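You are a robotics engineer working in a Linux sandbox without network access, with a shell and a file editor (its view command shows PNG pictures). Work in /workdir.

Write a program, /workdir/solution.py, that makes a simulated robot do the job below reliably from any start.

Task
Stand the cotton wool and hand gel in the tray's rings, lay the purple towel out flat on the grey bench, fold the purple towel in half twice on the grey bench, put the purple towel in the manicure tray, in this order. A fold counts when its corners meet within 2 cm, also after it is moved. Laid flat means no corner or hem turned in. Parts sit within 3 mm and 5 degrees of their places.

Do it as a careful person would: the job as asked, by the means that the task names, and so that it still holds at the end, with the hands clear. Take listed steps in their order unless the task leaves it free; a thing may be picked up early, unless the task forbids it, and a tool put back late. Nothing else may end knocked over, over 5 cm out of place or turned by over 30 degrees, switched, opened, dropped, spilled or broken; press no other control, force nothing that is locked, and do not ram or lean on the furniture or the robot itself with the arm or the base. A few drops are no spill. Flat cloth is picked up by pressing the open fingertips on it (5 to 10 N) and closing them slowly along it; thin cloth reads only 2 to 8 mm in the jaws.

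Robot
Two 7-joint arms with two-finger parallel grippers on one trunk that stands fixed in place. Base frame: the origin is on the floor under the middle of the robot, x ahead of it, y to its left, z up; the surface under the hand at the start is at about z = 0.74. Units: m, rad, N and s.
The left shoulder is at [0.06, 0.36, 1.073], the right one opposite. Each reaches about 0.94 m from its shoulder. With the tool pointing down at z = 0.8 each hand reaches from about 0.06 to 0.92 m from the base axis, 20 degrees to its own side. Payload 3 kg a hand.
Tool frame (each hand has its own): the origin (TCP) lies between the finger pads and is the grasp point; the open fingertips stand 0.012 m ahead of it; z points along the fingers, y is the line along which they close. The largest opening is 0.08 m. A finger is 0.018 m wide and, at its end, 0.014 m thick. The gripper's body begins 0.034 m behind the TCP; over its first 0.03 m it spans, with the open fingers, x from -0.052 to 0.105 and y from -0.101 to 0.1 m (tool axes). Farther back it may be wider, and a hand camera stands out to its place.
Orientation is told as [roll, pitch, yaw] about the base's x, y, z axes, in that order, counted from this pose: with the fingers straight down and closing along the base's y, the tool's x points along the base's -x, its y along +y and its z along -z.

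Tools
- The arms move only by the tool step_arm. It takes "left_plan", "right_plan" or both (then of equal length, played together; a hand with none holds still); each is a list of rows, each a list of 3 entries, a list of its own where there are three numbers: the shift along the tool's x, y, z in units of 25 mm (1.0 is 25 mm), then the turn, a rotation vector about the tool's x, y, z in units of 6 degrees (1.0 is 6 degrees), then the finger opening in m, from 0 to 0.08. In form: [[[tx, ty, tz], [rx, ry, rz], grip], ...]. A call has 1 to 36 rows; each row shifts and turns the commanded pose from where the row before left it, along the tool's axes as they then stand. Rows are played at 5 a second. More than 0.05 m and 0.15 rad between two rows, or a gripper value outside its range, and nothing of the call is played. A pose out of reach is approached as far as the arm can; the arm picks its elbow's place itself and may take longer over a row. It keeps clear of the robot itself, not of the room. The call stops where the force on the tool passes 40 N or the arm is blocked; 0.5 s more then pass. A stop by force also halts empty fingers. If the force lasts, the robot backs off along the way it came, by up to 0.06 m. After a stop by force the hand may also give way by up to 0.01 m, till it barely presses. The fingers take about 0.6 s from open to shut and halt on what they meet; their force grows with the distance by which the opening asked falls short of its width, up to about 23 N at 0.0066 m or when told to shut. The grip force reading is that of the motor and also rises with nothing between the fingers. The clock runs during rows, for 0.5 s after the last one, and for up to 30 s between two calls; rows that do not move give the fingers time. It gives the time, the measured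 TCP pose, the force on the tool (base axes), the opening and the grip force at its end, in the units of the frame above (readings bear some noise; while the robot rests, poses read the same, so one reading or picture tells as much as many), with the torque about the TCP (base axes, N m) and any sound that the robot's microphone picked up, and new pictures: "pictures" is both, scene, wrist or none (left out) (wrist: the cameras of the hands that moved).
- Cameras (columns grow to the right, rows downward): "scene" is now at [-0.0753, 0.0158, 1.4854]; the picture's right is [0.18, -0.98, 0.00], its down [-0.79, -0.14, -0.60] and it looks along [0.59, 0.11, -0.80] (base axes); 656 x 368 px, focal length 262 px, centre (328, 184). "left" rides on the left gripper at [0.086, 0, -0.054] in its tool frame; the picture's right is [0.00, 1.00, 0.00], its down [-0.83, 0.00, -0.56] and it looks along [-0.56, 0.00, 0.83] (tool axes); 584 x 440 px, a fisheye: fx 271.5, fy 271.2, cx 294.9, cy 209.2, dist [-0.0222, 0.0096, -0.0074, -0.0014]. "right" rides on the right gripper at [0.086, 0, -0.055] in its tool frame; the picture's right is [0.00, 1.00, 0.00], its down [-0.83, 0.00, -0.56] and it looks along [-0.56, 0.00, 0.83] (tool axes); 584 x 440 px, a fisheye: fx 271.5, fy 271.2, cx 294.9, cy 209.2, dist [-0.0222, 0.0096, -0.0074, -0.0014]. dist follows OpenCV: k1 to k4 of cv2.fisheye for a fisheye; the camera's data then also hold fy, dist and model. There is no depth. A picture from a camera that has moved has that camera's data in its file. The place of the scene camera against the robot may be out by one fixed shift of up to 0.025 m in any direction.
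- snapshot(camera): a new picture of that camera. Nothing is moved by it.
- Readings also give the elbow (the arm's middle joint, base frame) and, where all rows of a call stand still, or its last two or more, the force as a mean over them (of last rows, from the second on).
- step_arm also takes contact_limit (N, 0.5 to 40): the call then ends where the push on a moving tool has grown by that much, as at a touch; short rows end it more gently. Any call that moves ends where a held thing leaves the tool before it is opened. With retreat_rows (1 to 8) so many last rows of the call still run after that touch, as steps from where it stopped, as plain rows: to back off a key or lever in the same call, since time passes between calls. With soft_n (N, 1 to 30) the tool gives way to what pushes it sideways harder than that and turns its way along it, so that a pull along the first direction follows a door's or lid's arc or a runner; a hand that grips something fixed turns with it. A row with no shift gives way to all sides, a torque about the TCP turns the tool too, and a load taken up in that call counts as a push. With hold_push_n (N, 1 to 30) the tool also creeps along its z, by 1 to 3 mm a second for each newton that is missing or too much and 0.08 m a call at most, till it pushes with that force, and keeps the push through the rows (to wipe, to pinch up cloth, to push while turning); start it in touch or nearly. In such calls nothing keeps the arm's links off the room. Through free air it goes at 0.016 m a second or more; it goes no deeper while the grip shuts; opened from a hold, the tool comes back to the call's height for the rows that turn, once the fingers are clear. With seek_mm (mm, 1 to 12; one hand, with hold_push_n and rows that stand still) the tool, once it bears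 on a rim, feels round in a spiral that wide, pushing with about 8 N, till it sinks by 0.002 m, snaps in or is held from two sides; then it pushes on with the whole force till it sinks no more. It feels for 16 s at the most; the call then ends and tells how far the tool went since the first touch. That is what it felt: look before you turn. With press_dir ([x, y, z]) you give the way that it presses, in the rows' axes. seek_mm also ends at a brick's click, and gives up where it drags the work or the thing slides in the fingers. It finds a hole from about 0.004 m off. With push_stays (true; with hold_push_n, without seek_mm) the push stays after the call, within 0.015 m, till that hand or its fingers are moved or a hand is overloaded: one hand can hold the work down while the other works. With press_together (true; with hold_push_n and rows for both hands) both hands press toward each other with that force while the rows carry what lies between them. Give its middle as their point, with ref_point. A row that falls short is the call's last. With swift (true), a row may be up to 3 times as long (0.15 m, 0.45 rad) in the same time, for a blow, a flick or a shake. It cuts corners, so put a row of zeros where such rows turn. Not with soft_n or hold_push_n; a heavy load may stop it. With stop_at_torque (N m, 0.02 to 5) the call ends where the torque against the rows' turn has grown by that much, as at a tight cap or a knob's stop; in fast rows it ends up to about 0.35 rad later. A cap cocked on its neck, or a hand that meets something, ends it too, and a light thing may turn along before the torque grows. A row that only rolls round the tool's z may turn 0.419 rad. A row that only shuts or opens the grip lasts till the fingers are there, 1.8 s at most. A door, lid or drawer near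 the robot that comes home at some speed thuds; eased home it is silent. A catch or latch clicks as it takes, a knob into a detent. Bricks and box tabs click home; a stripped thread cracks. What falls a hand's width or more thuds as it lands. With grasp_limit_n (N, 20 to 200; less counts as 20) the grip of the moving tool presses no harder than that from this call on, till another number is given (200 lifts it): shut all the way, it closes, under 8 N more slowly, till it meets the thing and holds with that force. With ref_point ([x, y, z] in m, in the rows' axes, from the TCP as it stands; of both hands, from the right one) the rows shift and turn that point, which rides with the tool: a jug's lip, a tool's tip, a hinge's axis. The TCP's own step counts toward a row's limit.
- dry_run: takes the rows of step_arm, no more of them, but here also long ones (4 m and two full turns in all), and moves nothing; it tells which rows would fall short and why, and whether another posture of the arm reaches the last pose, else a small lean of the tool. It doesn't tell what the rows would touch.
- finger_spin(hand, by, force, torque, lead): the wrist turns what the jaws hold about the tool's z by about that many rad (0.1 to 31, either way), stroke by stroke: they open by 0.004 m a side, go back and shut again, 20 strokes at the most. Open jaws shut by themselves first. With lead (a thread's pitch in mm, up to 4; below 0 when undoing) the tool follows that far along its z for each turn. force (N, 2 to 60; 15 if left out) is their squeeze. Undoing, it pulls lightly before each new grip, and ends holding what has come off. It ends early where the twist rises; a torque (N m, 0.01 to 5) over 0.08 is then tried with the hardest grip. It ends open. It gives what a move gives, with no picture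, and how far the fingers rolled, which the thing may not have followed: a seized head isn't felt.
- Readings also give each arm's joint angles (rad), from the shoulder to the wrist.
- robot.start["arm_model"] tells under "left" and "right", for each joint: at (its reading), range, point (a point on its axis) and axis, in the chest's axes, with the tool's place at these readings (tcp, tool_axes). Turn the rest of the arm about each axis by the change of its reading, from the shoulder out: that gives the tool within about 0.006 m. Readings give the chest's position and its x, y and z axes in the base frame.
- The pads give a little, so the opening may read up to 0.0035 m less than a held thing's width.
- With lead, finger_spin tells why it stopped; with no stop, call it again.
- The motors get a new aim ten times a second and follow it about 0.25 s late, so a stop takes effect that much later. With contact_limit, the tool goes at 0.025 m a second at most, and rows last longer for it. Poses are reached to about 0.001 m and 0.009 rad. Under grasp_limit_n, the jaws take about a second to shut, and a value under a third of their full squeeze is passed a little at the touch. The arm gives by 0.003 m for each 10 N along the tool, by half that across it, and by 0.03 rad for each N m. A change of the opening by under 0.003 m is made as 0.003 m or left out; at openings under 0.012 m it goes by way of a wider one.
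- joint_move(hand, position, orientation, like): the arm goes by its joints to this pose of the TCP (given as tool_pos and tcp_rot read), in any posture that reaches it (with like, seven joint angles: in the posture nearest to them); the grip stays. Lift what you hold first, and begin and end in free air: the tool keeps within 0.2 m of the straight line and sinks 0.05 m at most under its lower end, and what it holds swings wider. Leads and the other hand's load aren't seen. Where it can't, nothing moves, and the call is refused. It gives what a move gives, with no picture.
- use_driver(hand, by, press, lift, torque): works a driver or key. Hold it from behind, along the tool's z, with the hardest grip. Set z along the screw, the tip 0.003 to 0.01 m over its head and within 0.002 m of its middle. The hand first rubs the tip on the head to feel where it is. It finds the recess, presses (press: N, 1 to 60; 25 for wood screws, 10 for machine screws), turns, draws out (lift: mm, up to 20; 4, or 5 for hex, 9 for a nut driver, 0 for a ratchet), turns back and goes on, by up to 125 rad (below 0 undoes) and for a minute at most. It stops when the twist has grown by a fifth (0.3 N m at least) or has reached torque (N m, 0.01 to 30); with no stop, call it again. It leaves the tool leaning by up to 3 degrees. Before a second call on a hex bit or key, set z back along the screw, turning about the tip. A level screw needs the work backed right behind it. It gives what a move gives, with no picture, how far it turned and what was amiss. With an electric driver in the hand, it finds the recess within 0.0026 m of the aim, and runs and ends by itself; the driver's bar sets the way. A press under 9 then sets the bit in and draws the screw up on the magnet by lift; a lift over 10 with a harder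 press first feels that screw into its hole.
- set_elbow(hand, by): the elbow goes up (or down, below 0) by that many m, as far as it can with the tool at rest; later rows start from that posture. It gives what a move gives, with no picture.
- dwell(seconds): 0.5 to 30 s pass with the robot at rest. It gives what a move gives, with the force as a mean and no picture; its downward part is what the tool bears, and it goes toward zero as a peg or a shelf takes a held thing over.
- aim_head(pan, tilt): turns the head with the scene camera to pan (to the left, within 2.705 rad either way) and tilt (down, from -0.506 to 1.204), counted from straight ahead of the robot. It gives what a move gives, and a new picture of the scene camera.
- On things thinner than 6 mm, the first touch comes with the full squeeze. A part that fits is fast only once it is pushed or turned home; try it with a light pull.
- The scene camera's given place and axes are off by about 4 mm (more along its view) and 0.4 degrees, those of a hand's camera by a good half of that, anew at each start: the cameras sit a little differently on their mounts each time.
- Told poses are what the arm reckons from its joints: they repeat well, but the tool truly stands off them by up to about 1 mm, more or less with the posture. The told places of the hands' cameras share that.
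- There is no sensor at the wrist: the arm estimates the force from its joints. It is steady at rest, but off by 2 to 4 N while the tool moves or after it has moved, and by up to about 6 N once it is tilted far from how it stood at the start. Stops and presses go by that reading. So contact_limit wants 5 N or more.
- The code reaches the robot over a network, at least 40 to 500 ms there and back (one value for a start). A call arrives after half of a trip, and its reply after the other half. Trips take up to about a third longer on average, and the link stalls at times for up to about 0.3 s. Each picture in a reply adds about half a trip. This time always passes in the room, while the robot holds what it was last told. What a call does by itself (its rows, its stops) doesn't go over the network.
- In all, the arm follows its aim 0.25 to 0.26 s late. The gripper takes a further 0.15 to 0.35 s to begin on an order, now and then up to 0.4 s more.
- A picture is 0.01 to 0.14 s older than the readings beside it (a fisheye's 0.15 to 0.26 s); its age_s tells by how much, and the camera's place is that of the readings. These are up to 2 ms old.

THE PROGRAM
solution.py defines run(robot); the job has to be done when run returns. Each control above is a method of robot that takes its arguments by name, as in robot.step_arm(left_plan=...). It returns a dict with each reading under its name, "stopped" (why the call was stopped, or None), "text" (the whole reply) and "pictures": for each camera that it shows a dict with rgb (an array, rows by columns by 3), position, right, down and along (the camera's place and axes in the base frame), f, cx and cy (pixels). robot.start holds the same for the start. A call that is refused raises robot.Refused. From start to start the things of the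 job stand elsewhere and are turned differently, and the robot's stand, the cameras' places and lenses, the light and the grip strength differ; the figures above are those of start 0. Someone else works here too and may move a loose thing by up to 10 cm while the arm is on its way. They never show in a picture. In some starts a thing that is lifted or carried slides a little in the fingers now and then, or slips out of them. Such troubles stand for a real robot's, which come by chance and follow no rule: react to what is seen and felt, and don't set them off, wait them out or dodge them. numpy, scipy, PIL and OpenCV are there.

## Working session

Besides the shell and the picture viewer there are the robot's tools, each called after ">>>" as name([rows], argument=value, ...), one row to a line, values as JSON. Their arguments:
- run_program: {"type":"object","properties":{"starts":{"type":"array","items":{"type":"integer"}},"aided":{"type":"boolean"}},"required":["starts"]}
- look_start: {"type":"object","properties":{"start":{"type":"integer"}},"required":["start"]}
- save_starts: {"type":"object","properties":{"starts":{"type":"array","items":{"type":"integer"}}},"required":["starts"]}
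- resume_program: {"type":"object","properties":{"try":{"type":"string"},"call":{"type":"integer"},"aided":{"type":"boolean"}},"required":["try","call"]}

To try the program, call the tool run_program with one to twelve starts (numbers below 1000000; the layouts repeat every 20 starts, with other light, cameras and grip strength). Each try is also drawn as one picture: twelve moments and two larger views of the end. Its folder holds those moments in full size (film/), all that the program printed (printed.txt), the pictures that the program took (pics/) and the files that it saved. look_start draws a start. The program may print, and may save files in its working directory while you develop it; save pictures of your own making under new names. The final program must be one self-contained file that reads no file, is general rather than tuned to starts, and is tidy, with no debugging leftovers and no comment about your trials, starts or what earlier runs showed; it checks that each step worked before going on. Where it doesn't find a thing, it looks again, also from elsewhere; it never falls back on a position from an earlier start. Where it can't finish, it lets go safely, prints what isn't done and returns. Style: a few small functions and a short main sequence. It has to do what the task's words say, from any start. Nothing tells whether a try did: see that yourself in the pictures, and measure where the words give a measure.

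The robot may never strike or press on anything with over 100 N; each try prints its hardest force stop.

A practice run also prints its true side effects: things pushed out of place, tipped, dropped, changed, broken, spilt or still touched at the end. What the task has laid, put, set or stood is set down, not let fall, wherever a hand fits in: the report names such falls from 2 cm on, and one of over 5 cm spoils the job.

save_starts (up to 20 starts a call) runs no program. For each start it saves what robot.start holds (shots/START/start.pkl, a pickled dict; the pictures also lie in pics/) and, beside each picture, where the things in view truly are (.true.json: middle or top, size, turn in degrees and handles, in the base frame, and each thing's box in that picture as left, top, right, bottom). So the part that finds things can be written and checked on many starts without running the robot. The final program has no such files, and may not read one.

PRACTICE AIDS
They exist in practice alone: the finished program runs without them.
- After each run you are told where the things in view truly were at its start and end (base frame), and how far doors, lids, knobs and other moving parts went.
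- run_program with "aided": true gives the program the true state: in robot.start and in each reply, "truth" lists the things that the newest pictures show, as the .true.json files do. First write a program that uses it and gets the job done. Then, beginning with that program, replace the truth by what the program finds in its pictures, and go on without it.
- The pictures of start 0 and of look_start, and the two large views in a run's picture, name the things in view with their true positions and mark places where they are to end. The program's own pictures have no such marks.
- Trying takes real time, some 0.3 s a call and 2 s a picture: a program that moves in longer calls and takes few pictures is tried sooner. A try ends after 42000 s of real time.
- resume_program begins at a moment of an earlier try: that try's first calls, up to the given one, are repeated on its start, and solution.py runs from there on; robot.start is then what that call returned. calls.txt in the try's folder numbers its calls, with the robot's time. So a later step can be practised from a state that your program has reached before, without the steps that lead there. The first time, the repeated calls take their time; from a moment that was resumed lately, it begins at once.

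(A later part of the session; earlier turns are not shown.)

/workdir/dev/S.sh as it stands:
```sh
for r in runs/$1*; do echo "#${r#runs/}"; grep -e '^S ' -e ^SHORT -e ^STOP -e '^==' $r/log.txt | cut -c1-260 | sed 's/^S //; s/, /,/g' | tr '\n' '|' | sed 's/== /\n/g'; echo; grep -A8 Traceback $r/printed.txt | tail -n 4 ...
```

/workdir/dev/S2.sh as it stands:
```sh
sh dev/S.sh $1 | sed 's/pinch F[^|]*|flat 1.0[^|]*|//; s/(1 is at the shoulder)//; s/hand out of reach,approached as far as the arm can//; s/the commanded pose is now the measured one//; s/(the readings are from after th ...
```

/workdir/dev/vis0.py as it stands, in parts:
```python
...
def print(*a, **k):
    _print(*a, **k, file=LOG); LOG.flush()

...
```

>>> run_program(starts=[121,123,124,128,130,133,134,136], aided=true)

```text
start 121: the program ran to its end; ended at 103 s after 39 calls; force stops 0; side effects: none; picture: runs/020_start121/film.png
truly, at the start (base frame, m): manicure tray middle [0.558, 0.272, 0.75], turned -90.0 degrees; cotton wool jar middle [0.533, 0.51, 0.774], turned -100.0 degrees; hand gel bottle middle [0.43, 0.478, 0.784], turned -105.0 degrees; purple towel middle [0.51, -0.133, 0.76], its own corners [[0.564, -0.098, 0.743], [0.498, -0.03, 0.743], [0.402, -0.053, 0.745], [0.455, -0.313, 0.753]], 35% lying open; grey bench top [0.647, -0.31, 0.74], turned 90.0 degrees; manicure tray top [0.559, 0.228, 0.744], turned 90.0 degrees; black powder jar middle [0.546, -0.39, 0.761], turned -90.0 degrees; yellow powder jar middle [0.611, -0.39, 0.761], turned -90.0 degrees; green lacquer bottle middle [0.676, -0.39, 0.774], turned -90.0 degrees; red lacquer bottle middle [0.741, -0.39, 0.774], turned -90.0 degrees; purple powder jar middle [0.546, -0.455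, 0.761], turned -90.0 degrees; beige powder jar middle [0.611, -0.455, 0.761], turned -90.0 degrees; orange lacquer bottle middle [0.676, -0.455, 0.774], turned -90.0 degrees; blue lacquer bottle middle [0.741, -0.455, 0.774], turned -90.0 degrees; stepped side middle [0.639, -0.519, 0.801], turned -90.0 degrees
truly, at the end (base frame, m): manicure tray middle [0.558, 0.272, 0.75], turned -90.0 degrees; cotton wool jar middle [0.533, 0.51, 0.774], turned -100.0 degrees; hand gel bottle middle [0.43, 0.478, 0.784], turned -105.0 degrees; purple towel middle [0.55, 0.232, 0.756], its own corners [[0.658, 0.297, 0.767], [0.645, 0.296, 0.768], [0.655, 0.293, 0.747], [0.654, 0.297, 0.759]], 26% lying open; grey bench top [0.647, -0.31, 0.74], turned 90.0 degrees; manicure tray top [0.559, 0.228, 0.744], turned 90.0 degrees; purple powder jar middle [0.546, -0.455, 0.761], turned -90.0 degrees; black powder jar middle [0.546, -0.39, 0.761], turned -90.0 degrees; beige powder jar middle [0.611, -0.455, 0.761], turned -90.0 degrees; stepped side middle [0.639, -0.519, 0.801], turned -90.0 degrees; yellow powder jar middle [0.611, -0.39, 0.761], turned -90.0 degrees; stepped side middle [0.639, -0.571, 0.801], turned -90.0 degrees; slotted block middle [0.639, -0.545, 0.748], turned -90.0 degrees; orange lacquer bottle middle [0.676, -0.455, 0.774], turned -90.0 degrees; silver glitter pot middle [0.551, -0.665, 0.753], turned -90.0 degrees; green lacquer bottle middle [0.676, -0.39, 0.774], turned -90.0 degrees

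start 123: the program ran to its end; ended at 101 s after 39 calls; force stops 0; side effects: none; picture: runs/020_start123/film.png
truly, at the start (base frame, m): manicure tray middle [0.504, 0.308, 0.75], turned -96.0 degrees; cotton wool jar middle [0.5, 0.556, 0.774], turned -74.0 degrees; hand gel bottle middle [0.411, 0.505, 0.784], turned -104.0 degrees; purple towel middle [0.499, -0.025, 0.761], its own corners [[0.56, 0.004, 0.743], [0.517, 0.081, 0.743], [0.413, 0.075, 0.745], [0.415, -0.188, 0.753]], 33% lying open; grey bench top [0.647, -0.26, 0.74], turned 90.0 degrees; manicure tray top [0.5, 0.265, 0.744], turned 84.0 degrees; black powder jar middle [0.546, -0.34, 0.761], turned -90.0 degrees; yellow powder jar middle [0.611, -0.34, 0.761], turned -90.0 degrees; green lacquer bottle middle [0.676, -0.34, 0.774], turned -90.0 degrees; red lacquer bottle middle [0.741, -0.34, 0.774], turned -90.0 degrees; purple powder jar middle [0.546, -0.405, 0.761], turned -90.0 degrees; beige powder jar middle [0.611, -0.405, 0.761], turned -90.0 degrees; orange lacquer bottle middle [0.676, -0.405, 0.774], turned -90.0 degrees; blue lacquer bottle middle [0.741, -0.405, 0.774], turned -90.0 degrees; stepped side middle [0.639, -0.469, 0.801], turned -90.0 degrees
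truly, at the end (base frame, m): manicure tray middle [0.504, 0.308, 0.75], turned -96.0 degrees; cotton wool jar middle [0.5, 0.556, 0.774], turned -74.0 degrees; hand gel bottle middle [0.411, 0.505, 0.784], turned -104.0 degrees; purple towel middle [0.49, 0.266, 0.757], its own corners [[0.606, 0.316, 0.761], [0.592, 0.325, 0.766], [0.6, 0.323, 0.747], [0.6, 0.317, 0.755]], 26% lying open; grey bench top [0.647, -0.26, 0.74], turned 90.0 degrees; manicure tray top [0.5, 0.265, 0.744], turned 84.0 degrees; purple powder jar middle [0.546, -0.405, 0.761], turned -90.0 degrees; stepped side middle [0.639, -0.469, 0.801], turned -90.0 degrees; stepped side middle [0.639, -0.521, 0.801], turned -90.0 degrees; beige powder jar middle [0.611, -0.405, 0.761], turned -90.0 degrees; black powder jar middle [0.546, -0.34, 0.761], turned -90.0 degrees; silver glitter pot middle [0.551, -0.615, 0.753], turned -90.0 degrees; slotted block middle [0.639, -0.495, 0.748], turned -90.0 degrees; yellow powder jar middle [0.611, -0.34, 0.761], turned -90.0 degrees; orange lacquer bottle middle [0.676, -0.405, 0.774], turned -90.0 degrees; gold glitter pot middle [0.551, -0.685, 0.753], turned -90.0 degrees

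start 124: the program ran to its end; ended at 26 s after 9 calls; force stops 0; side effects: none; picture: runs/020_start124/film.png
truly, at the start (base frame, m): manicure tray middle [0.477, 0.251, 0.75], turned -93.0 degrees; cotton wool jar middle [0.539, 0.506, 0.774], turned -76.0 degrees; hand gel bottle middle [0.425, 0.469, 0.784], turned -102.0 degrees; purple towel middle [0.506, -0.053, 0.761], its own corners [[0.56, -0.017, 0.743], [0.492, 0.046, 0.743], [0.395, 0.026, 0.748], [0.457, -0.232, 0.75]], 33% lying open; grey bench top [0.647, -0.31, 0.74], turned 90.0 degrees; manicure tray top [0.475, 0.207, 0.744], turned 87.0 degrees; green lacquer bottle middle [0.676, -0.39, 0.774], turned -90.0 degrees; red lacquer bottle middle [0.741, -0.39, 0.774], turned -90.0 degrees; yellow powder jar middle [0.611, -0.39, 0.761], turned -90.0 degrees; black powder jar middle [0.546, -0.39, 0.761], turned -90.0 degrees; orange lacquer bottle middle [0.676, -0.455, 0.774], turned -90.0 degrees; blue lacquer bottle middle [0.741, -0.455, 0.774], turned -90.0 degrees; beige powder jar middle [0.611, -0.455, 0.761], turned -90.0 degrees; purple powder jar middle [0.546, -0.455, 0.761], turned -90.0 degrees
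truly, at the end (base frame, m): manicure tray middle [0.477, 0.251, 0.75], turned -93.0 degrees; cotton wool jar middle [0.539, 0.506, 0.774], turned -76.0 degrees; hand gel bottle middle [0.425, 0.469, 0.784], turned -102.0 degrees; purple towel middle [0.5, -0.012, 0.752], its own corners [[0.405, -0.086, 0.743], [0.332, 0.013, 0.76], [0.75, 0.003, 0.744], [0.576, 0.012, 0.743]], 45% lying open; grey bench top [0.647, -0.31, 0.74], turned 90.0 degrees; manicure tray top [0.475, 0.207, 0.744], turned 87.0 degrees; red lacquer bottle middle [0.741, -0.39, 0.774], turned -90.0 degrees; green lacquer bottle middle [0.676, -0.39, 0.774], turned -90.0 degrees; yellow powder jar middle [0.611, -0.39, 0.761], turned -90.0 degrees; blue lacquer bottle middle [0.741, -0.455, 0.774], turned -90.0 degrees; orange lacquer bottle middle [0.676, -0.455, 0.774], turned -90.0 degrees; black powder jar middle [0.546, -0.39, 0.761], turned -90.0 degrees; beige powder jar middle [0.611, -0.455, 0.761], turned -90.0 degrees; purple powder jar middle [0.546, -0.455, 0.761], turned -90.0 degrees; stepped side middle [0.639, -0.519, 0.801], turned -90.0 degrees; rack nut middle [0.771, -0.52, 0.746], turned -90.0 degrees

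start 128: the program ran to its end; ended at 60 s after 18 calls; force stops 0; side effects: none; picture: runs/020_start128/film.png
truly, at the start (base frame, m): manicure tray middle [0.497, 0.242, 0.75], turned -81.0 degrees; cotton wool jar middle [0.497, 0.507, 0.774], turned -90.0 degrees; hand gel bottle middle [0.431, 0.455, 0.784], turned -81.0 degrees; purple towel middle [0.455, -0.073, 0.763], its own corners [[0.521, -0.054, 0.743], [0.478, 0.028, 0.743], [0.355, 0.023, 0.745], [0.354, -0.227, 0.753]], 34% lying open; grey bench top [0.647, -0.31, 0.74], turned 90.0 degrees; manicure tray top [0.504, 0.199, 0.744], turned 99.0 degrees; black powder jar middle [0.546, -0.39, 0.761], turned -90.0 degrees; yellow powder jar middle [0.611, -0.39, 0.761], turned -90.0 degrees; green lacquer bottle middle [0.676, -0.39, 0.774], turned -90.0 degrees; purple powder jar middle [0.546, -0.455, 0.761], turned -90.0 degrees; red lacquer bottle middle [0.741, -0.39, 0.774], turned -90.0 degrees; beige powder jar middle [0.611, -0.455, 0.761], turned -90.0 degrees; orange lacquer bottle middle [0.676, -0.455, 0.774], turned -90.0 degrees
truly, at the end (base frame, m): manicure tray middle [0.497, 0.242, 0.75], turned -81.0 degrees; cotton wool jar middle [0.497, 0.507, 0.774], turned -90.0 degrees; hand gel bottle middle [0.431, 0.455, 0.784], turned -81.0 degrees; purple towel middle [0.545, -0.119, 0.743], its own corners [[0.34, -0.264, 0.745], [0.322, 0.011, 0.744], [0.758, 0.015, 0.743], [0.766, -0.249, 0.743]], 99% lying open; grey bench top [0.647, -0.31, 0.74], turned 90.0 degrees; manicure tray top [0.504, 0.199, 0.744], turned 99.0 degrees; red lacquer bottle middle [0.741, -0.39, 0.774], turned -90.0 degrees; green lacquer bottle middle [0.676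, -0.39, 0.774], turned -90.0 degrees; yellow powder jar middle [0.611, -0.39, 0.761], turned -90.0 degrees; black powder jar middle [0.546, -0.39, 0.761], turned -90.0 degrees

start 130: the program ran to its end; ended at 94 s after 39 calls; force stops 0; side effects: none; picture: runs/020_start130/film.png
truly, at the start (base frame, m): manicure tray middle [0.464, 0.257, 0.75], turned -99.0 degrees; cotton wool jar middle [0.504, 0.5, 0.774], turned -93.0 degrees; hand gel bottle middle [0.411, 0.483, 0.784], turned -97.0 degrees; purple towel middle [0.486, -0.085, 0.761], its own corners [[0.553, -0.063, 0.743], [0.502, 0.017, 0.743], [0.419, 0.034, 0.758], [0.378, -0.227, 0.752]], 33% lying open; grey bench top [0.647, -0.31, 0.74], turned 90.0 degrees; manicure tray top [0.457, 0.214, 0.744], turned 81.0 degrees; black powder jar middle [0.546, -0.39, 0.761], turned -90.0 degrees; yellow powder jar middle [0.611, -0.39, 0.761], turned -90.0 degrees; green lacquer bottle middle [0.676, -0.39, 0.774], turned -90.0 degrees; red lacquer bottle middle [0.741, -0.39, 0.774], turned -90.0 degrees; purple powder jar middle [0.546, -0.455, 0.761], turned -90.0 degrees; beige powder jar middle [0.611, -0.455, 0.761], turned -90.0 degrees; orange lacquer bottle middle [0.676, -0.455, 0.774], turned -90.0 degrees
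truly, at the end (base frame, m): manicure tray middle [0.464, 0.257, 0.75], turned -99.0 degrees; cotton wool jar middle [0.504, 0.5, 0.774], turned -93.0 degrees; hand gel bottle middle [0.411, 0.483, 0.784], turned -97.0 degrees; purple towel middle [0.437, 0.21, 0.756], its own corners [[0.554, 0.25, 0.763], [0.546, 0.258, 0.766], [0.556, 0.259, 0.747], [0.548, 0.247, 0.756]], 27% lying open; grey bench top [0.647, -0.31, 0.74], turned 90.0 degrees; manicure tray top [0.457, 0.214, 0.744], turned 81.0 degrees; purple powder jar middle [0.546, -0.455, 0.761], turned -90.0 degrees; black powder jar middle [0.546, -0.39, 0.761], turned -90.0 degrees; beige powder jar middle [0.611, -0.455, 0.761], turned -90.0 degrees; stepped side middle [0.639, -0.519, 0.801], turned -90.0 degrees; yellow powder jar middle [0.611, -0.39, 0.761], turned -90.0 degrees; stepped side middle [0.639, -0.571, 0.801], turned -90.0 degrees; slotted block middle [0.639, -0.545, 0.748], turned -90.0 degrees; orange lacquer bottle middle [0.676, -0.455, 0.774], turned -90.0 degrees; silver glitter pot middle [0.551, -0.665, 0.753], turned -90.0 degrees; green lacquer bottle middle [0.676, -0.39, 0.774], turned -90.0 degrees

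start 133: the program ran to its end; ended at 98 s after 39 calls; force stops 0; side effects: none; picture: runs/020_start133/film.png
truly, at the start (base frame, m): manicure tray middle [0.433, 0.148, 0.75], turned -92.0 degrees; cotton wool jar middle [0.544, 0.399, 0.774], turned -103.0 degrees; hand gel bottle middle [0.41, 0.385, 0.784], turned -84.0 degrees; purple towel middle [0.547, -0.261, 0.76], its own corners [[0.598, -0.215, 0.743], [0.527, -0.156, 0.743], [0.436, -0.192, 0.76], [0.517, -0.443, 0.753]], 33% lying open; grey bench top [0.647, -0.41, 0.74], turned 90.0 degrees; manicure tray top [0.432, 0.104, 0.744], turned 88.0 degrees; yellow powder jar middle [0.611, -0.49, 0.761], turned -90.0 degrees; black powder jar middle [0.546, -0.49, 0.761], turned -90.0 degrees; green lacquer bottle middle [0.676, -0.49, 0.774], turned -90.0 degrees; beige powder jar middle [0.611, -0.555, 0.761], turned -90.0 degrees; red lacquer bottle middle [0.741, -0.49, 0.774], turned -90.0 degrees; purple powder jar middle [0.546, -0.555, 0.761], turned -90.0 degrees; orange lacquer bottle middle [0.676, -0.555, 0.774], turned -90.0 degrees; stepped side middle [0.639, -0.619, 0.801], turned -90.0 degrees; blue lacquer bottle middle [0.741, -0.555, 0.774], turned -90.0 degrees; stepped side middle [0.639, -0.671, 0.801], turned -90.0 degrees
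truly, at the end (base frame, m): manicure tray middle [0.433, 0.148, 0.75], turned -92.0 degrees; cotton wool jar middle [0.544, 0.399, 0.774], turned -103.0 degrees; hand gel bottle middle [0.41, 0.385, 0.784], turned -84.0 degrees; purple towel middle [0.423, 0.106, 0.756], its own corners [[0.533, 0.173, 0.763], [0.519, 0.165, 0.766], [0.529, 0.165, 0.747], [0.53, 0.168, 0.756]], 27% lying open; grey bench top [0.647, -0.41, 0.74], turned 90.0 degrees; manicure tray top [0.432, 0.104, 0.744], turned 88.0 degrees; black powder jar middle [0.546, -0.49, 0.761], turned -90.0 degrees; purple powder jar middle [0.546, -0.555, 0.761], turned -90.0 degrees; yellow powder jar middle [0.611, -0.49, 0.761], turned -90.0 degrees; beige powder jar middle [0.611, -0.555, 0.761], turned -90.0 degrees; green lacquer bottle middle [0.676, -0.49, 0.774], turned -90.0 degrees; stepped side middle [0.639, -0.619, 0.801], turned -90.0 degrees; orange lacquer bottle middle [0.676, -0.555, 0.774], turned -90.0 degrees; stepped side middle [0.639, -0.671, 0.801], turned -90.0 degrees; slotted block middle [0.639, -0.645, 0.748], turned -90.0 degrees; red lacquer bottle middle [0.741, -0.49, 0.774], turned -90.0 degrees

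start 134: the program ran to its end; ended at 106 s after 39 calls; force stops 0; side effects: none; picture: runs/020_start134/film.png
truly, at the start (base frame, m): manicure tray middle [0.492, 0.364, 0.75], turned -87.0 degrees; cotton wool jar middle [0.521, 0.597, 0.774], turned -116.0 degrees; hand gel bottle middle [0.422, 0.596, 0.784], turned -74.0 degrees; purple towel middle [0.518, 0.023, 0.762], its own corners [[0.58, 0.05, 0.743], [0.525, 0.125, 0.743], [0.426, 0.116, 0.744], [0.433, -0.142, 0.753]], 35% lying open; grey bench top [0.647, -0.21, 0.74], turned 90.0 degrees; manicure tray top [0.494, 0.321, 0.744], turned 93.0 degrees; black powder jar middle [0.546, -0.29, 0.761], turned -90.0 degrees; yellow powder jar middle [0.611, -0.29, 0.761], turned -90.0 degrees; green lacquer bottle middle [0.676, -0.29, 0.774], turned -90.0 degrees; purple powder jar middle [0.546, -0.355, 0.761], turned -90.0 degrees; beige powder jar middle [0.611, -0.355, 0.761], turned -90.0 degrees; red lacquer bottle middle [0.741, -0.29, 0.774], turned -90.0 degrees
truly, at the end (base frame, m): manicure tray middle [0.479, 0.366, 0.75], turned -87.0 degrees; cotton wool jar middle [0.521, 0.597, 0.774], turned -116.0 degrees; hand gel bottle middle [0.422, 0.596, 0.784], turned -74.0 degrees; purple towel middle [0.455, 0.296, 0.768], its own corners [[0.519, 0.212, 0.762], [0.503, 0.229, 0.747], [0.558, 0.243, 0.747], [0.559, 0.265, 0.747]], 19% lying open; grey bench top [0.647, -0.21, 0.74], turned 90.0 degrees; manicure tray top [0.481, 0.323, 0.744], turned 93.0 degrees; silver glitter pot middle [0.551, -0.565, 0.753], turned -90.0 degrees; purple powder jar middle [0.546, -0.355, 0.761], turned -90.0 degrees; stepped side middle [0.639, -0.471, 0.801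], turned -90.0 degrees; stepped side middle [0.639, -0.419, 0.801], turned -90.0 degrees; beige powder jar middle [0.611, -0.355, 0.761], turned -90.0 degrees; slotted block middle [0.639, -0.445, 0.748], turned -90.0 degrees; gold glitter pot middle [0.551, -0.635, 0.753], turned -90.0 degrees; black powder jar middle [0.546, -0.29, 0.761], turned -90.0 degrees; orange lacquer bottle middle [0.676, -0.355, 0.774], turned -90.0 degrees; yellow powder jar middle [0.611, -0.29, 0.761], turned -90.0 degrees

start 136: the program ran to its end; ended at 104 s after 39 calls; force stops 0; side effects: none; picture: runs/020_start136/film.png
truly, at the start (base frame, m): manicure tray middle [0.485, 0.267, 0.75], turned -90.0 degrees; cotton wool jar middle [0.492, 0.48, 0.774], turned -97.0 degrees; hand gel bottle middle [0.402, 0.473, 0.784], turned -60.0 degrees; purple towel middle [0.519, -0.044, 0.761], its own corners [[0.586, -0.026, 0.743], [0.543, 0.05, 0.743], [0.462, 0.066, 0.744], [0.396, -0.163, 0.754]], 31% lying open; grey bench top [0.647, -0.31, 0.74], turned 90.0 degrees; manicure tray top [0.485, 0.224, 0.744], turned 90.0 degrees; black powder jar middle [0.546, -0.39, 0.761], turned -90.0 degrees; yellow powder jar middle [0.611, -0.39, 0.761], turned -90.0 degrees; green lacquer bottle middle [0.676, -0.39, 0.774], turned -90.0 degrees; purple powder jar middle [0.546, -0.455, 0.761], turned -90.0 degrees; beige powder jar middle [0.611, -0.455, 0.761], turned -90.0 degrees; red lacquer bottle middle [0.741, -0.39, 0.774], turned -90.0 degrees; orange lacquer bottle middle [0.676, -0.455, 0.774], turned -90.0 degrees
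truly, at the end (base frame, m): manicure tray middle [0.485, 0.267, 0.75], turned -90.0 degrees; cotton wool jar middle [0.492, 0.48, 0.774], turned -97.0 degrees; hand gel bottle middle [0.402, 0.473, 0.784], turned -60.0 degrees; purple towel middle [0.465, 0.226, 0.758], its own corners [[0.571, 0.286, 0.758], [0.556, 0.303, 0.765], [0.564, 0.294, 0.747], [0.564, 0.294, 0.759]], 25% lying open; grey bench top [0.647, -0.31, 0.74], turned 90.0 degrees; manicure tray top [0.485, 0.224, 0.744], turned 90.0 degrees; purple powder jar middle [0.546, -0.455, 0.761], turned -90.0 degrees; black powder jar middle [0.546, -0.39, 0.761], turned -90.0 degrees; beige powder jar middle [0.611, -0.455, 0.761], turned -90.0 degrees; stepped side middle [0.639, -0.519, 0.801], turned -90.0 degrees; yellow powder jar middle [0.611, -0.39, 0.761], turned -90.0 degrees; stepped side middle [0.639, -0.571, 0.801], turned -90.0 degrees; slotted block middle [0.639, -0.545, 0.748], turned -90.0 degrees; orange lacquer bottle middle [0.676, -0.455, 0.774], turned -90.0 degrees; silver glitter pot middle [0.551, -0.665, 0.753], turned -90.0 degrees; green lacquer bottle middle [0.676, -0.39, 0.774], turned -90.0 degrees
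```

```bash
cd /workdir; sh dev/S2.sh 020
```

```text
#020_start121
fold1|(0.03,-0.004,0,0.06,0.763)|pinch F [6,2] o [3.7,4.4] dt 2.9|o [3.5,4.4] drag [[-2,7],[-5,8]]|fold1 far [1,-2,21] near [8,15,-2] top 25|
fold2|F 6 4 o 9.5 z 18 8|o 9.0 drag [-2,0] tilt 0.01|brushed a 2 6 -6 c -2 -4 5 z 3 16 25 25 MAX 15|
transfer|size 259 140|staged a 2 6 -9 c -2 -3 0 z 3 16 23 24 MAX 15|F 4 miss [-4,3] deg -3 size 268 142|pinch F [6] o [18.3] dt 4.6|pinched a 2 6 -9 c -3 -3 0 z 3 16 24 24 MAX 15|mid a 2 6 -6 c -3 -5 0 z 3 15 22 23 MAX 13|in a -2 3 -10 c -4 -4 -3 z 7 19 27 28 MAX 13|FINAL a -1 3 -10 c -4 -4 -3 z 7 19 27 28 MAX 13|at [-5,2] deg 1 size 230 143 tray [0,0]|
#020_start123
fold1|(0.03,-0.004,0.008,0.06,0.761)|pinch F [6,6] o [4.7,4.0] dt 2.8|o [4.3,4.0] drag [[1,-6],[-4,13]]|fold1 far [5,-12,17] near [12,0,9] top 22|
fold2|F 7 4 o 8.1 z 30 20|o 7.7 drag [0,1] tilt 0.00|brushed a 4 10 -6 c 8 8 3 z 3 11 18 23 MAX 16|
transfer|size 259 146|staged a 3 9 -6 c 8 8 2 z 3 11 18 23 MAX 16|F 6 miss [-3,3] deg -4 size 267 147|pinch F [7] o [16.7] dt 4.0|pinched a 3 8 -7 c 8 8 2 z 3 11 18 23 MAX 16|mid a 4 10 -6 c 8 8 2 z 3 11 17 22 MAX 17|in a 1 7 -7 c 7 7 -1 z 7 15 21 26 MAX 16|FINAL a 1 7 -8 c 6 6 -1 z 7 15 21 26 MAX 16|at [-6,2] deg 2 size 233 152 tray [0,0]|
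#020_start124
pinch F [4,8] o [3.8,7.6] dt 3.3|STOP stopped in row 8 (right hand): the held thing left the tool; |flat 0.45 [405.0,332.0,750.0,576.0] [3.0,20.0,4.0,3.0]|
#020_start128
pinch F [6,5] o [4.2,5.3] dt 3.9|flat 0.99 [326.0,320.0,753.0,761.0] [5.0,4.0,3.0,5.0]|
fold1|(0.024,-0.004,0.008,0.075,0.761)|pinch F [4,3] o [0.0,4.4] dt 3.4|STOP stopped in row 4 (left hand): the held thing left the tool; |o [0.0,4.4] drag [[1,-2],[1,1]]|fold1 far [8,-264,0] near [18,-275,1] top 10|
fold2|
#020_start130
fold1|(0.03,-0.01,0,0.06,0.763)|pinch F [4,6] o [4.3,4.3] dt 2.7|o [4.3,4.3] drag [[0,5],[0,0]]|fold1 far [-10,-17,18] near [12,4,4] top 24|
fold2|F 6 6 o 12.5 z 22 12|o 12.5 drag [0,0] tilt 0.00|brushed a -8 -4 -13 c 13 9 11 z 3 13 22 25 MAX 16|
transfer|size 257 150|staged a -11 -6 -16 c 13 9 7 z 3 13 22 25 MAX 17|F 5 miss [-3,-1] deg -3 size 261 150|pinch F [8] o [20.5] dt 3.2|pinched a -11 -6 -17 c 13 9 7 z 3 13 22 25 MAX 18|mid a -8 -2 -9 c 12 8 5 z 3 11 18 22 MAX 14|in a -6 -2 -11 c 13 9 3 z 7 16 23 26 MAX 14|FINAL a -6 -1 -10 c 13 9 3 z 7 16 23 26 MAX 14|at [-13,-4] deg -2 size 228 153 tray [0,0]|
#020_start133
fold1|(0.03,-0.004,0,0.06,0.761)|pinch F [5,5] o [4.2,4.6] dt 2.8|o [4.2,4.6] drag [[1,6],[-1,1]]|fold1 far [0,0,18] near [9,19,0] top 24|
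fold2|F 3 6 o 8.7 z 20 15|o 8.0 drag [0,0] tilt 0.00|brushed a 1 5 -7 c -3 -9 6 z 3 13 21 24 MAX 19|
transfer|size 264 140|staged a 1 7 -9 c -3 -9 4 z 3 13 21 24 MAX 20|F 4 miss [-5,0] deg -4 size 268 142|pinch F [11] o [19.0] dt 3.5|pinched a 0 5 -11 c -4 -9 3 z 3 13 21 23 MAX 20|mid a 1 5 -8 c -4 -10 4 z 3 12 20 23 MAX 19|in a 1 4 -10 c -3 -8 0 z 7 16 23 26 MAX 16|FINAL a 1 4 -10 c -3 -8 0 z 7 16 23 26 MAX 16|at [-5,2] deg 1 size 234 145 tray [0,0]|
#020_start134
pinch F [4,2] o [3.9,3.2] dt 2.9|flat 0.99 [325.0,329.0,762.0,755.0] [3.0,4.0,3.0,13.0]|
fold1|(0.03,-0.004,0.008,0.075,0.763)|pinch F [2,4] o [3.1,3.9] dt 2.9|o [3.1,3.8] drag [[3,1],[-1,6]]|fold1 far [10,-9,9] near [19,21,-1] top 20|
fold2|F 5 5 o 6.7 z 7 4|o 4.9 drag [1,0] tilt 0.02|brushed a 9 9 -2 c 10 -3 9 z 3 6 18 23 MAX 16|
transfer|size 260 140|staged a 9 8 -2 c 9 -3 9 z 3 6 18 22 MAX 15|F 2 miss [-2,-1] deg -3 size 268 139|pinch F [5] o [17.4] dt 4.7|pinched a 9 8 -3 c 9 -3 9 z 3 6 19 23 MAX 16|mid a 2 -54 -71 c -23 13 -1 z 35 27 41 32 MAX 76|in a 1 -43 -57 c -21 30 14 z 7 7 29 9 MAX 67|FINAL a 2 -41 -56 c -22 29 11 z 7 7 22 7 MAX 66|at [-17,-28] deg -14 size 184 154 tray [-13,2]|
#020_start136
fold1|(0.03,-0.01,0.008,0.075,0.761)|pinch F [7,3] o [2.8,4.2] dt 2.8|o [2.4,4.2] drag [[-1,-4],[-1,4]]|fold1 far [-1,-1,17] near [3,-13,10] top 21|
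fold2|F 1 2 o 8.0 z 35 3|o 7.3 drag [0,1] tilt 0.00|brushed a -3 5 -12 c -1 6 -9 z 3 16 14 23 MAX 22|
transfer|size 252 146|staged a -2 5 -11 c -1 7 -10 z 3 15 14 23 MAX 23|F 3 miss [-4,0] deg -3 size 255 147|pinch F [9] o [19.9] dt 5.3|pinched a -3 4 -12 c -1 8 -8 z 3 16 14 23 MAX 22|mid a -1 7 -6 c -1 7 -10 z 3 15 13 23 MAX 21|in a 1 8 -7 c 0 8 -9 z 7 19 18 25 MAX 22|FINAL a 0 7 -8 c 0 8 -9 z 7 19 18 25 MAX 22|at [-13,4] deg 5 size 217 155 tray [0,0]|
```

```bash
cd /workdir && cat dev/sh.py; python3 dev/sh.py 4 0.8 020_start121:3,4,5,6:lr 020_start130:3,4,5,6:lr 2>/dev/null
```

```text
# usage: sh.py cols scale run:idx:cam ...
import sys,pickle,cv2,numpy as np
cols,sc=int(sys.argv[1]),float(sys.argv[2]); ims=[]; C={}
for a in sys.argv[3:]:
    run,idx,cams=a.split(':')
    if run not in C: C[run]=pickle.load(open(f'runs/{run}/shots.pkl','rb'))
    S=C[run]
    if idx=='?': print([(i,s[0],''.join(k[0] for k in s[1])) for i,s in enumerate(S)]); continue
    for i in idx.split(','):
        for c in cams:
            tag,P,t=S[int(i)]; name={'l':'left','r':'right','s':'scene'}[c]
            if name not in P: continue
            im=P[name]['rgb'][:,:,::-1].astype(np.float32)
            im=im[20:380,52:532] if c!='s' else cv2.resize(im[110:290,220:460],(480,360),interpolation=cv2.INTER_CUBIC)
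            im=np.clip(255*(im/np.percentile(im,99.5))**0.8,0,255).astype(np.uint8)
            im=cv2.resize(im,None,fx=sc,fy=sc,interpolation=cv2.INTER_AREA); cv2.putText(im,f'{run[9:]} {i} {tag} {c}',(3,14),0,0.45,(0,255,255),1); ims.append(im)
if ims:
    while len(ims)%cols: ims.append(np.zeros_like(ims[0]))
    cv2.imwrite('dev/v.png',np.vstack([np.hstack(ims[i:i+cols]) for i in range(0,len(ims),cols)]))
```

View /workdir/dev/v.png

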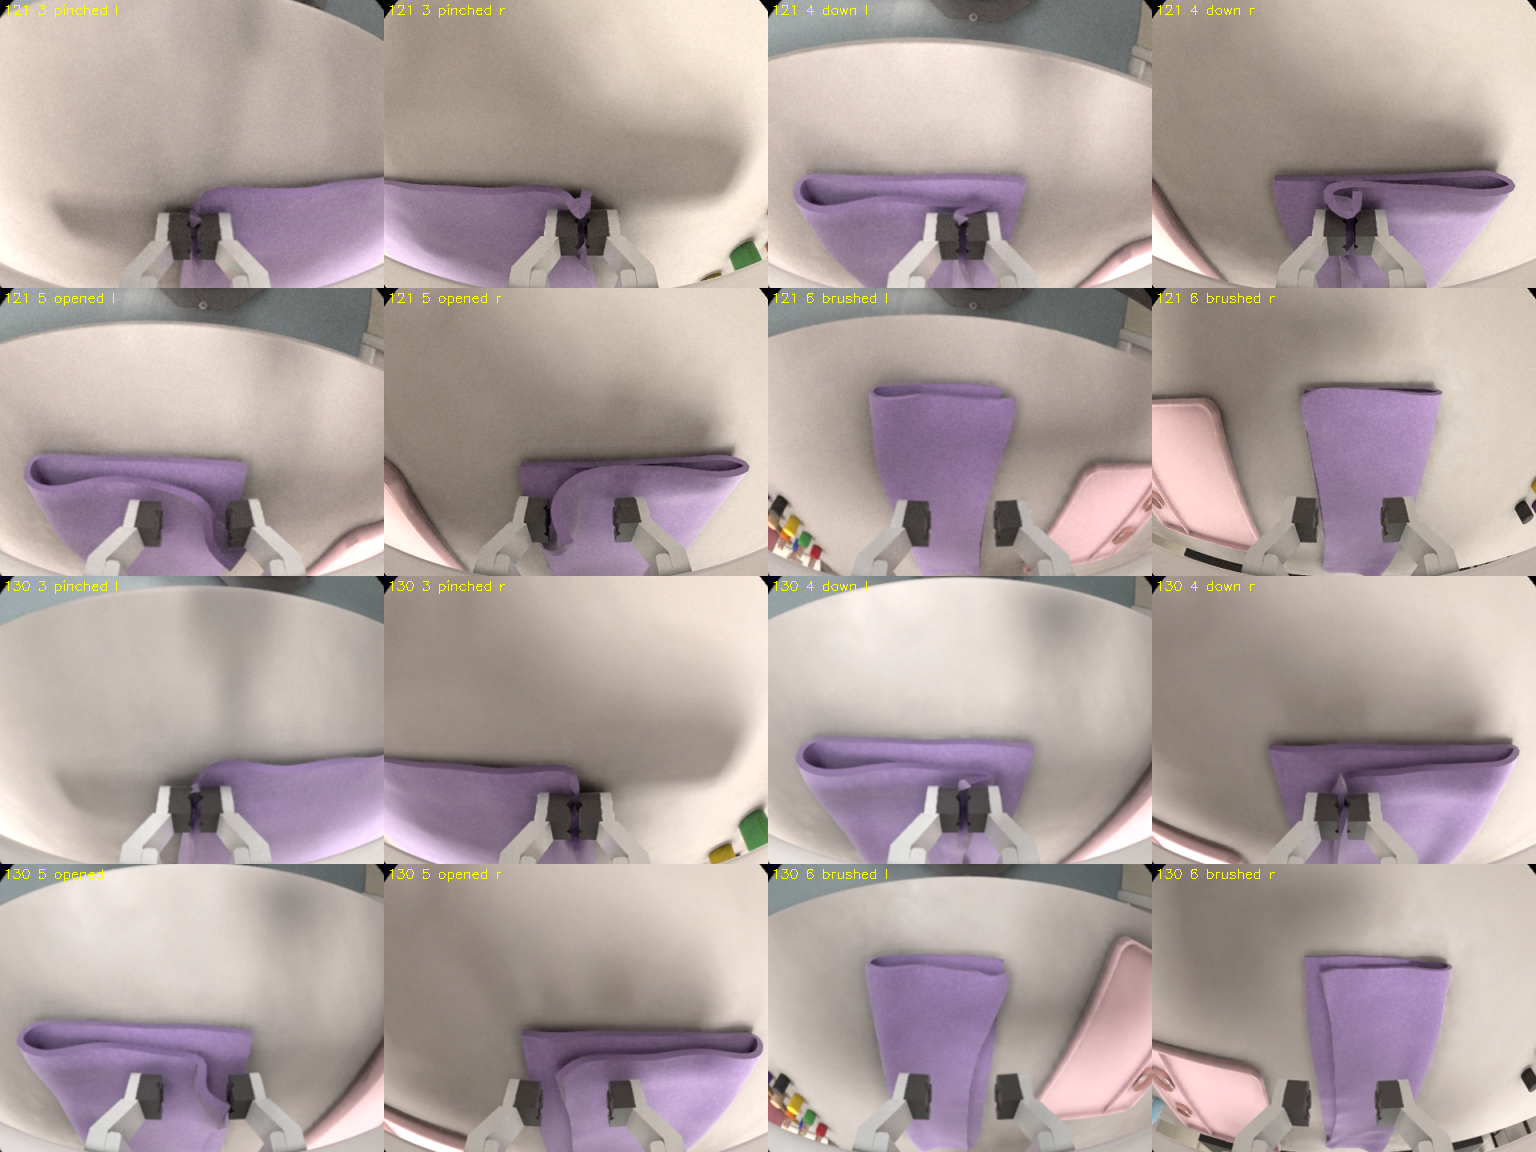

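```bash
cd /workdir && python3 - <<'E'
import pickle,numpy as np
for st in (121,123,130,133,134,136):
    S=pickle.load(open(f'runs/020_start{st}/shots.pkl','rb'))
    out=[]
    k0=np.array(S[2][2]['own_corners'])*1000
    for i in (2,3,4,5,6):
        k=np.array(S[i][2]['own_corners'])*1000
        ref=k0[[0,3]] if i<4 else k0[[1,2]]
        d=k[[0,3]]-ref; d[:,2]=k[[0,3],2]-740
        out.append(S[i][0][:4]+' '+' '.join('%d,%d,%d'%tuple(np.round(x)) for x in d))
    print(st,' | '.join(out[1:]), '| sides %.0f %.0f %.0f %.0f'%tuple(np.linalg.norm(k0[i,:2]-k0[(i+1)%4,:2]) for i in range(4)))
E
```

```text
121 pinc 3,28,13 -2,26,1 | down 3,-32,23 -1,-34,11 | open 27,-5,49 -8,-20,45 | brus 11,18,3 -3,5,24 | sides 278 434 271 435
123 pinc 3,28,13 2,27,5 | down 9,-33,26 8,-36,16 | open 15,-13,17 5,-11,25 | brus 15,-12,13 6,-7,20 | sides 277 433 276 433
130 pinc 2,28,11 2,26,6 | down 2,-37,23 1,-39,18 | open 12,-17,40 -5,-24,22 | brus 11,3,8 -5,-23,21 | sides 277 428 271 435
133 pinc 2,28,14 1,27,4 | down 4,-31,26 -1,-34,15 | open 22,-10,46 -1,-13,27 | brus 9,14,4 0,-7,21 | sides 278 434 273 433
134 pinc 0,27,3 -2,28,11 | down 6,-33,15 6,-33,27 | open 18,-17,33 9,-9,20 | brus 19,15,3 10,-5,12 | sides 278 433 269 430
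136 pinc 3,26,5 2,27,3 | down 8,-39,17 6,-41,15 | open 8,-19,13 0,-17,33 | brus 8,-19,13 2,-7,20 | sides 277 434 276 434
```

```bash
cd /workdir && python3 dev/sh.py 4 0.8 020_start134:12,13,14,15:l 020_start133:12,13,14,15:l 020_start124:0,1,2:r 020_start124:1:l 2>/dev/null; grep -n "T \|STOP" runs/020_start134/log.txt | tail -7; grep "T \|STOP\|hang" runs/020_start124/log.txt | cut -c1-200
```

```text
29:   T survey (842 122 18) (831 110 23) (833 119 3) (842 109 6) 0.27 top 47
32:   T survey (904 402 18) (894 390 22) (896 399 3) (905 390 6) 0.27 top 47
34:   T pinched (881 402 19) (870 390 23) (873 399 3) (882 390 6) 0.21 top 57
37:   T midway (633 222 41) (615 235 32) (686 238 35) (687 261 27) 0.15 top 105
39:   T in (516 215 29) (501 230 9) (557 247 7) (557 268 7) 0.17 top 74
41:   T out (519 212 22) (503 229 7) (558 243 7) (559 265 7) 0.19 top 71
43:   T survey (519 212 22) (503 229 7) (558 243 7) (559 265 7) 0.19 top 71
   T  (560 -17 3) (492 46 3) (395 26 8) (457 -232 10) 0.33 top 63
   T survey (560 -17 3) (492 46 3) (395 26 8) (457 -232 10) 0.33 top 63
   T pinched (560 -18 3) (494 46 3) (421 10 25) (475 -217 11) 0.3 top 59
STOP stopped in row 8 (right hand): the held thing left the tool; the commanded pose is now the measured one
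hang t=14 l [0.434, 0.007, 0.891] Fz-1 o3.8 J456[2.3, -0.1, 0.6] r [0.433, -0.235, 0.893] Fz-2 o0.0 J456[2.7, 0.1, 0.5]
   T  (561 -20 3) (495 47 3) (434 15 159) (495 -188 3) 0.26 top 159
   T laid (405 -86 3) (332 13 21) (724 14 34) (577 12 3) 0.44 top 43
   T opened (405 -86 3) (332 13 19) (731 16 26) (576 12 3) 0.45 top 42
   T brushed (405 -86 3) (332 13 20) (750 3 4) (576 12 3) 0.45 top 42
```

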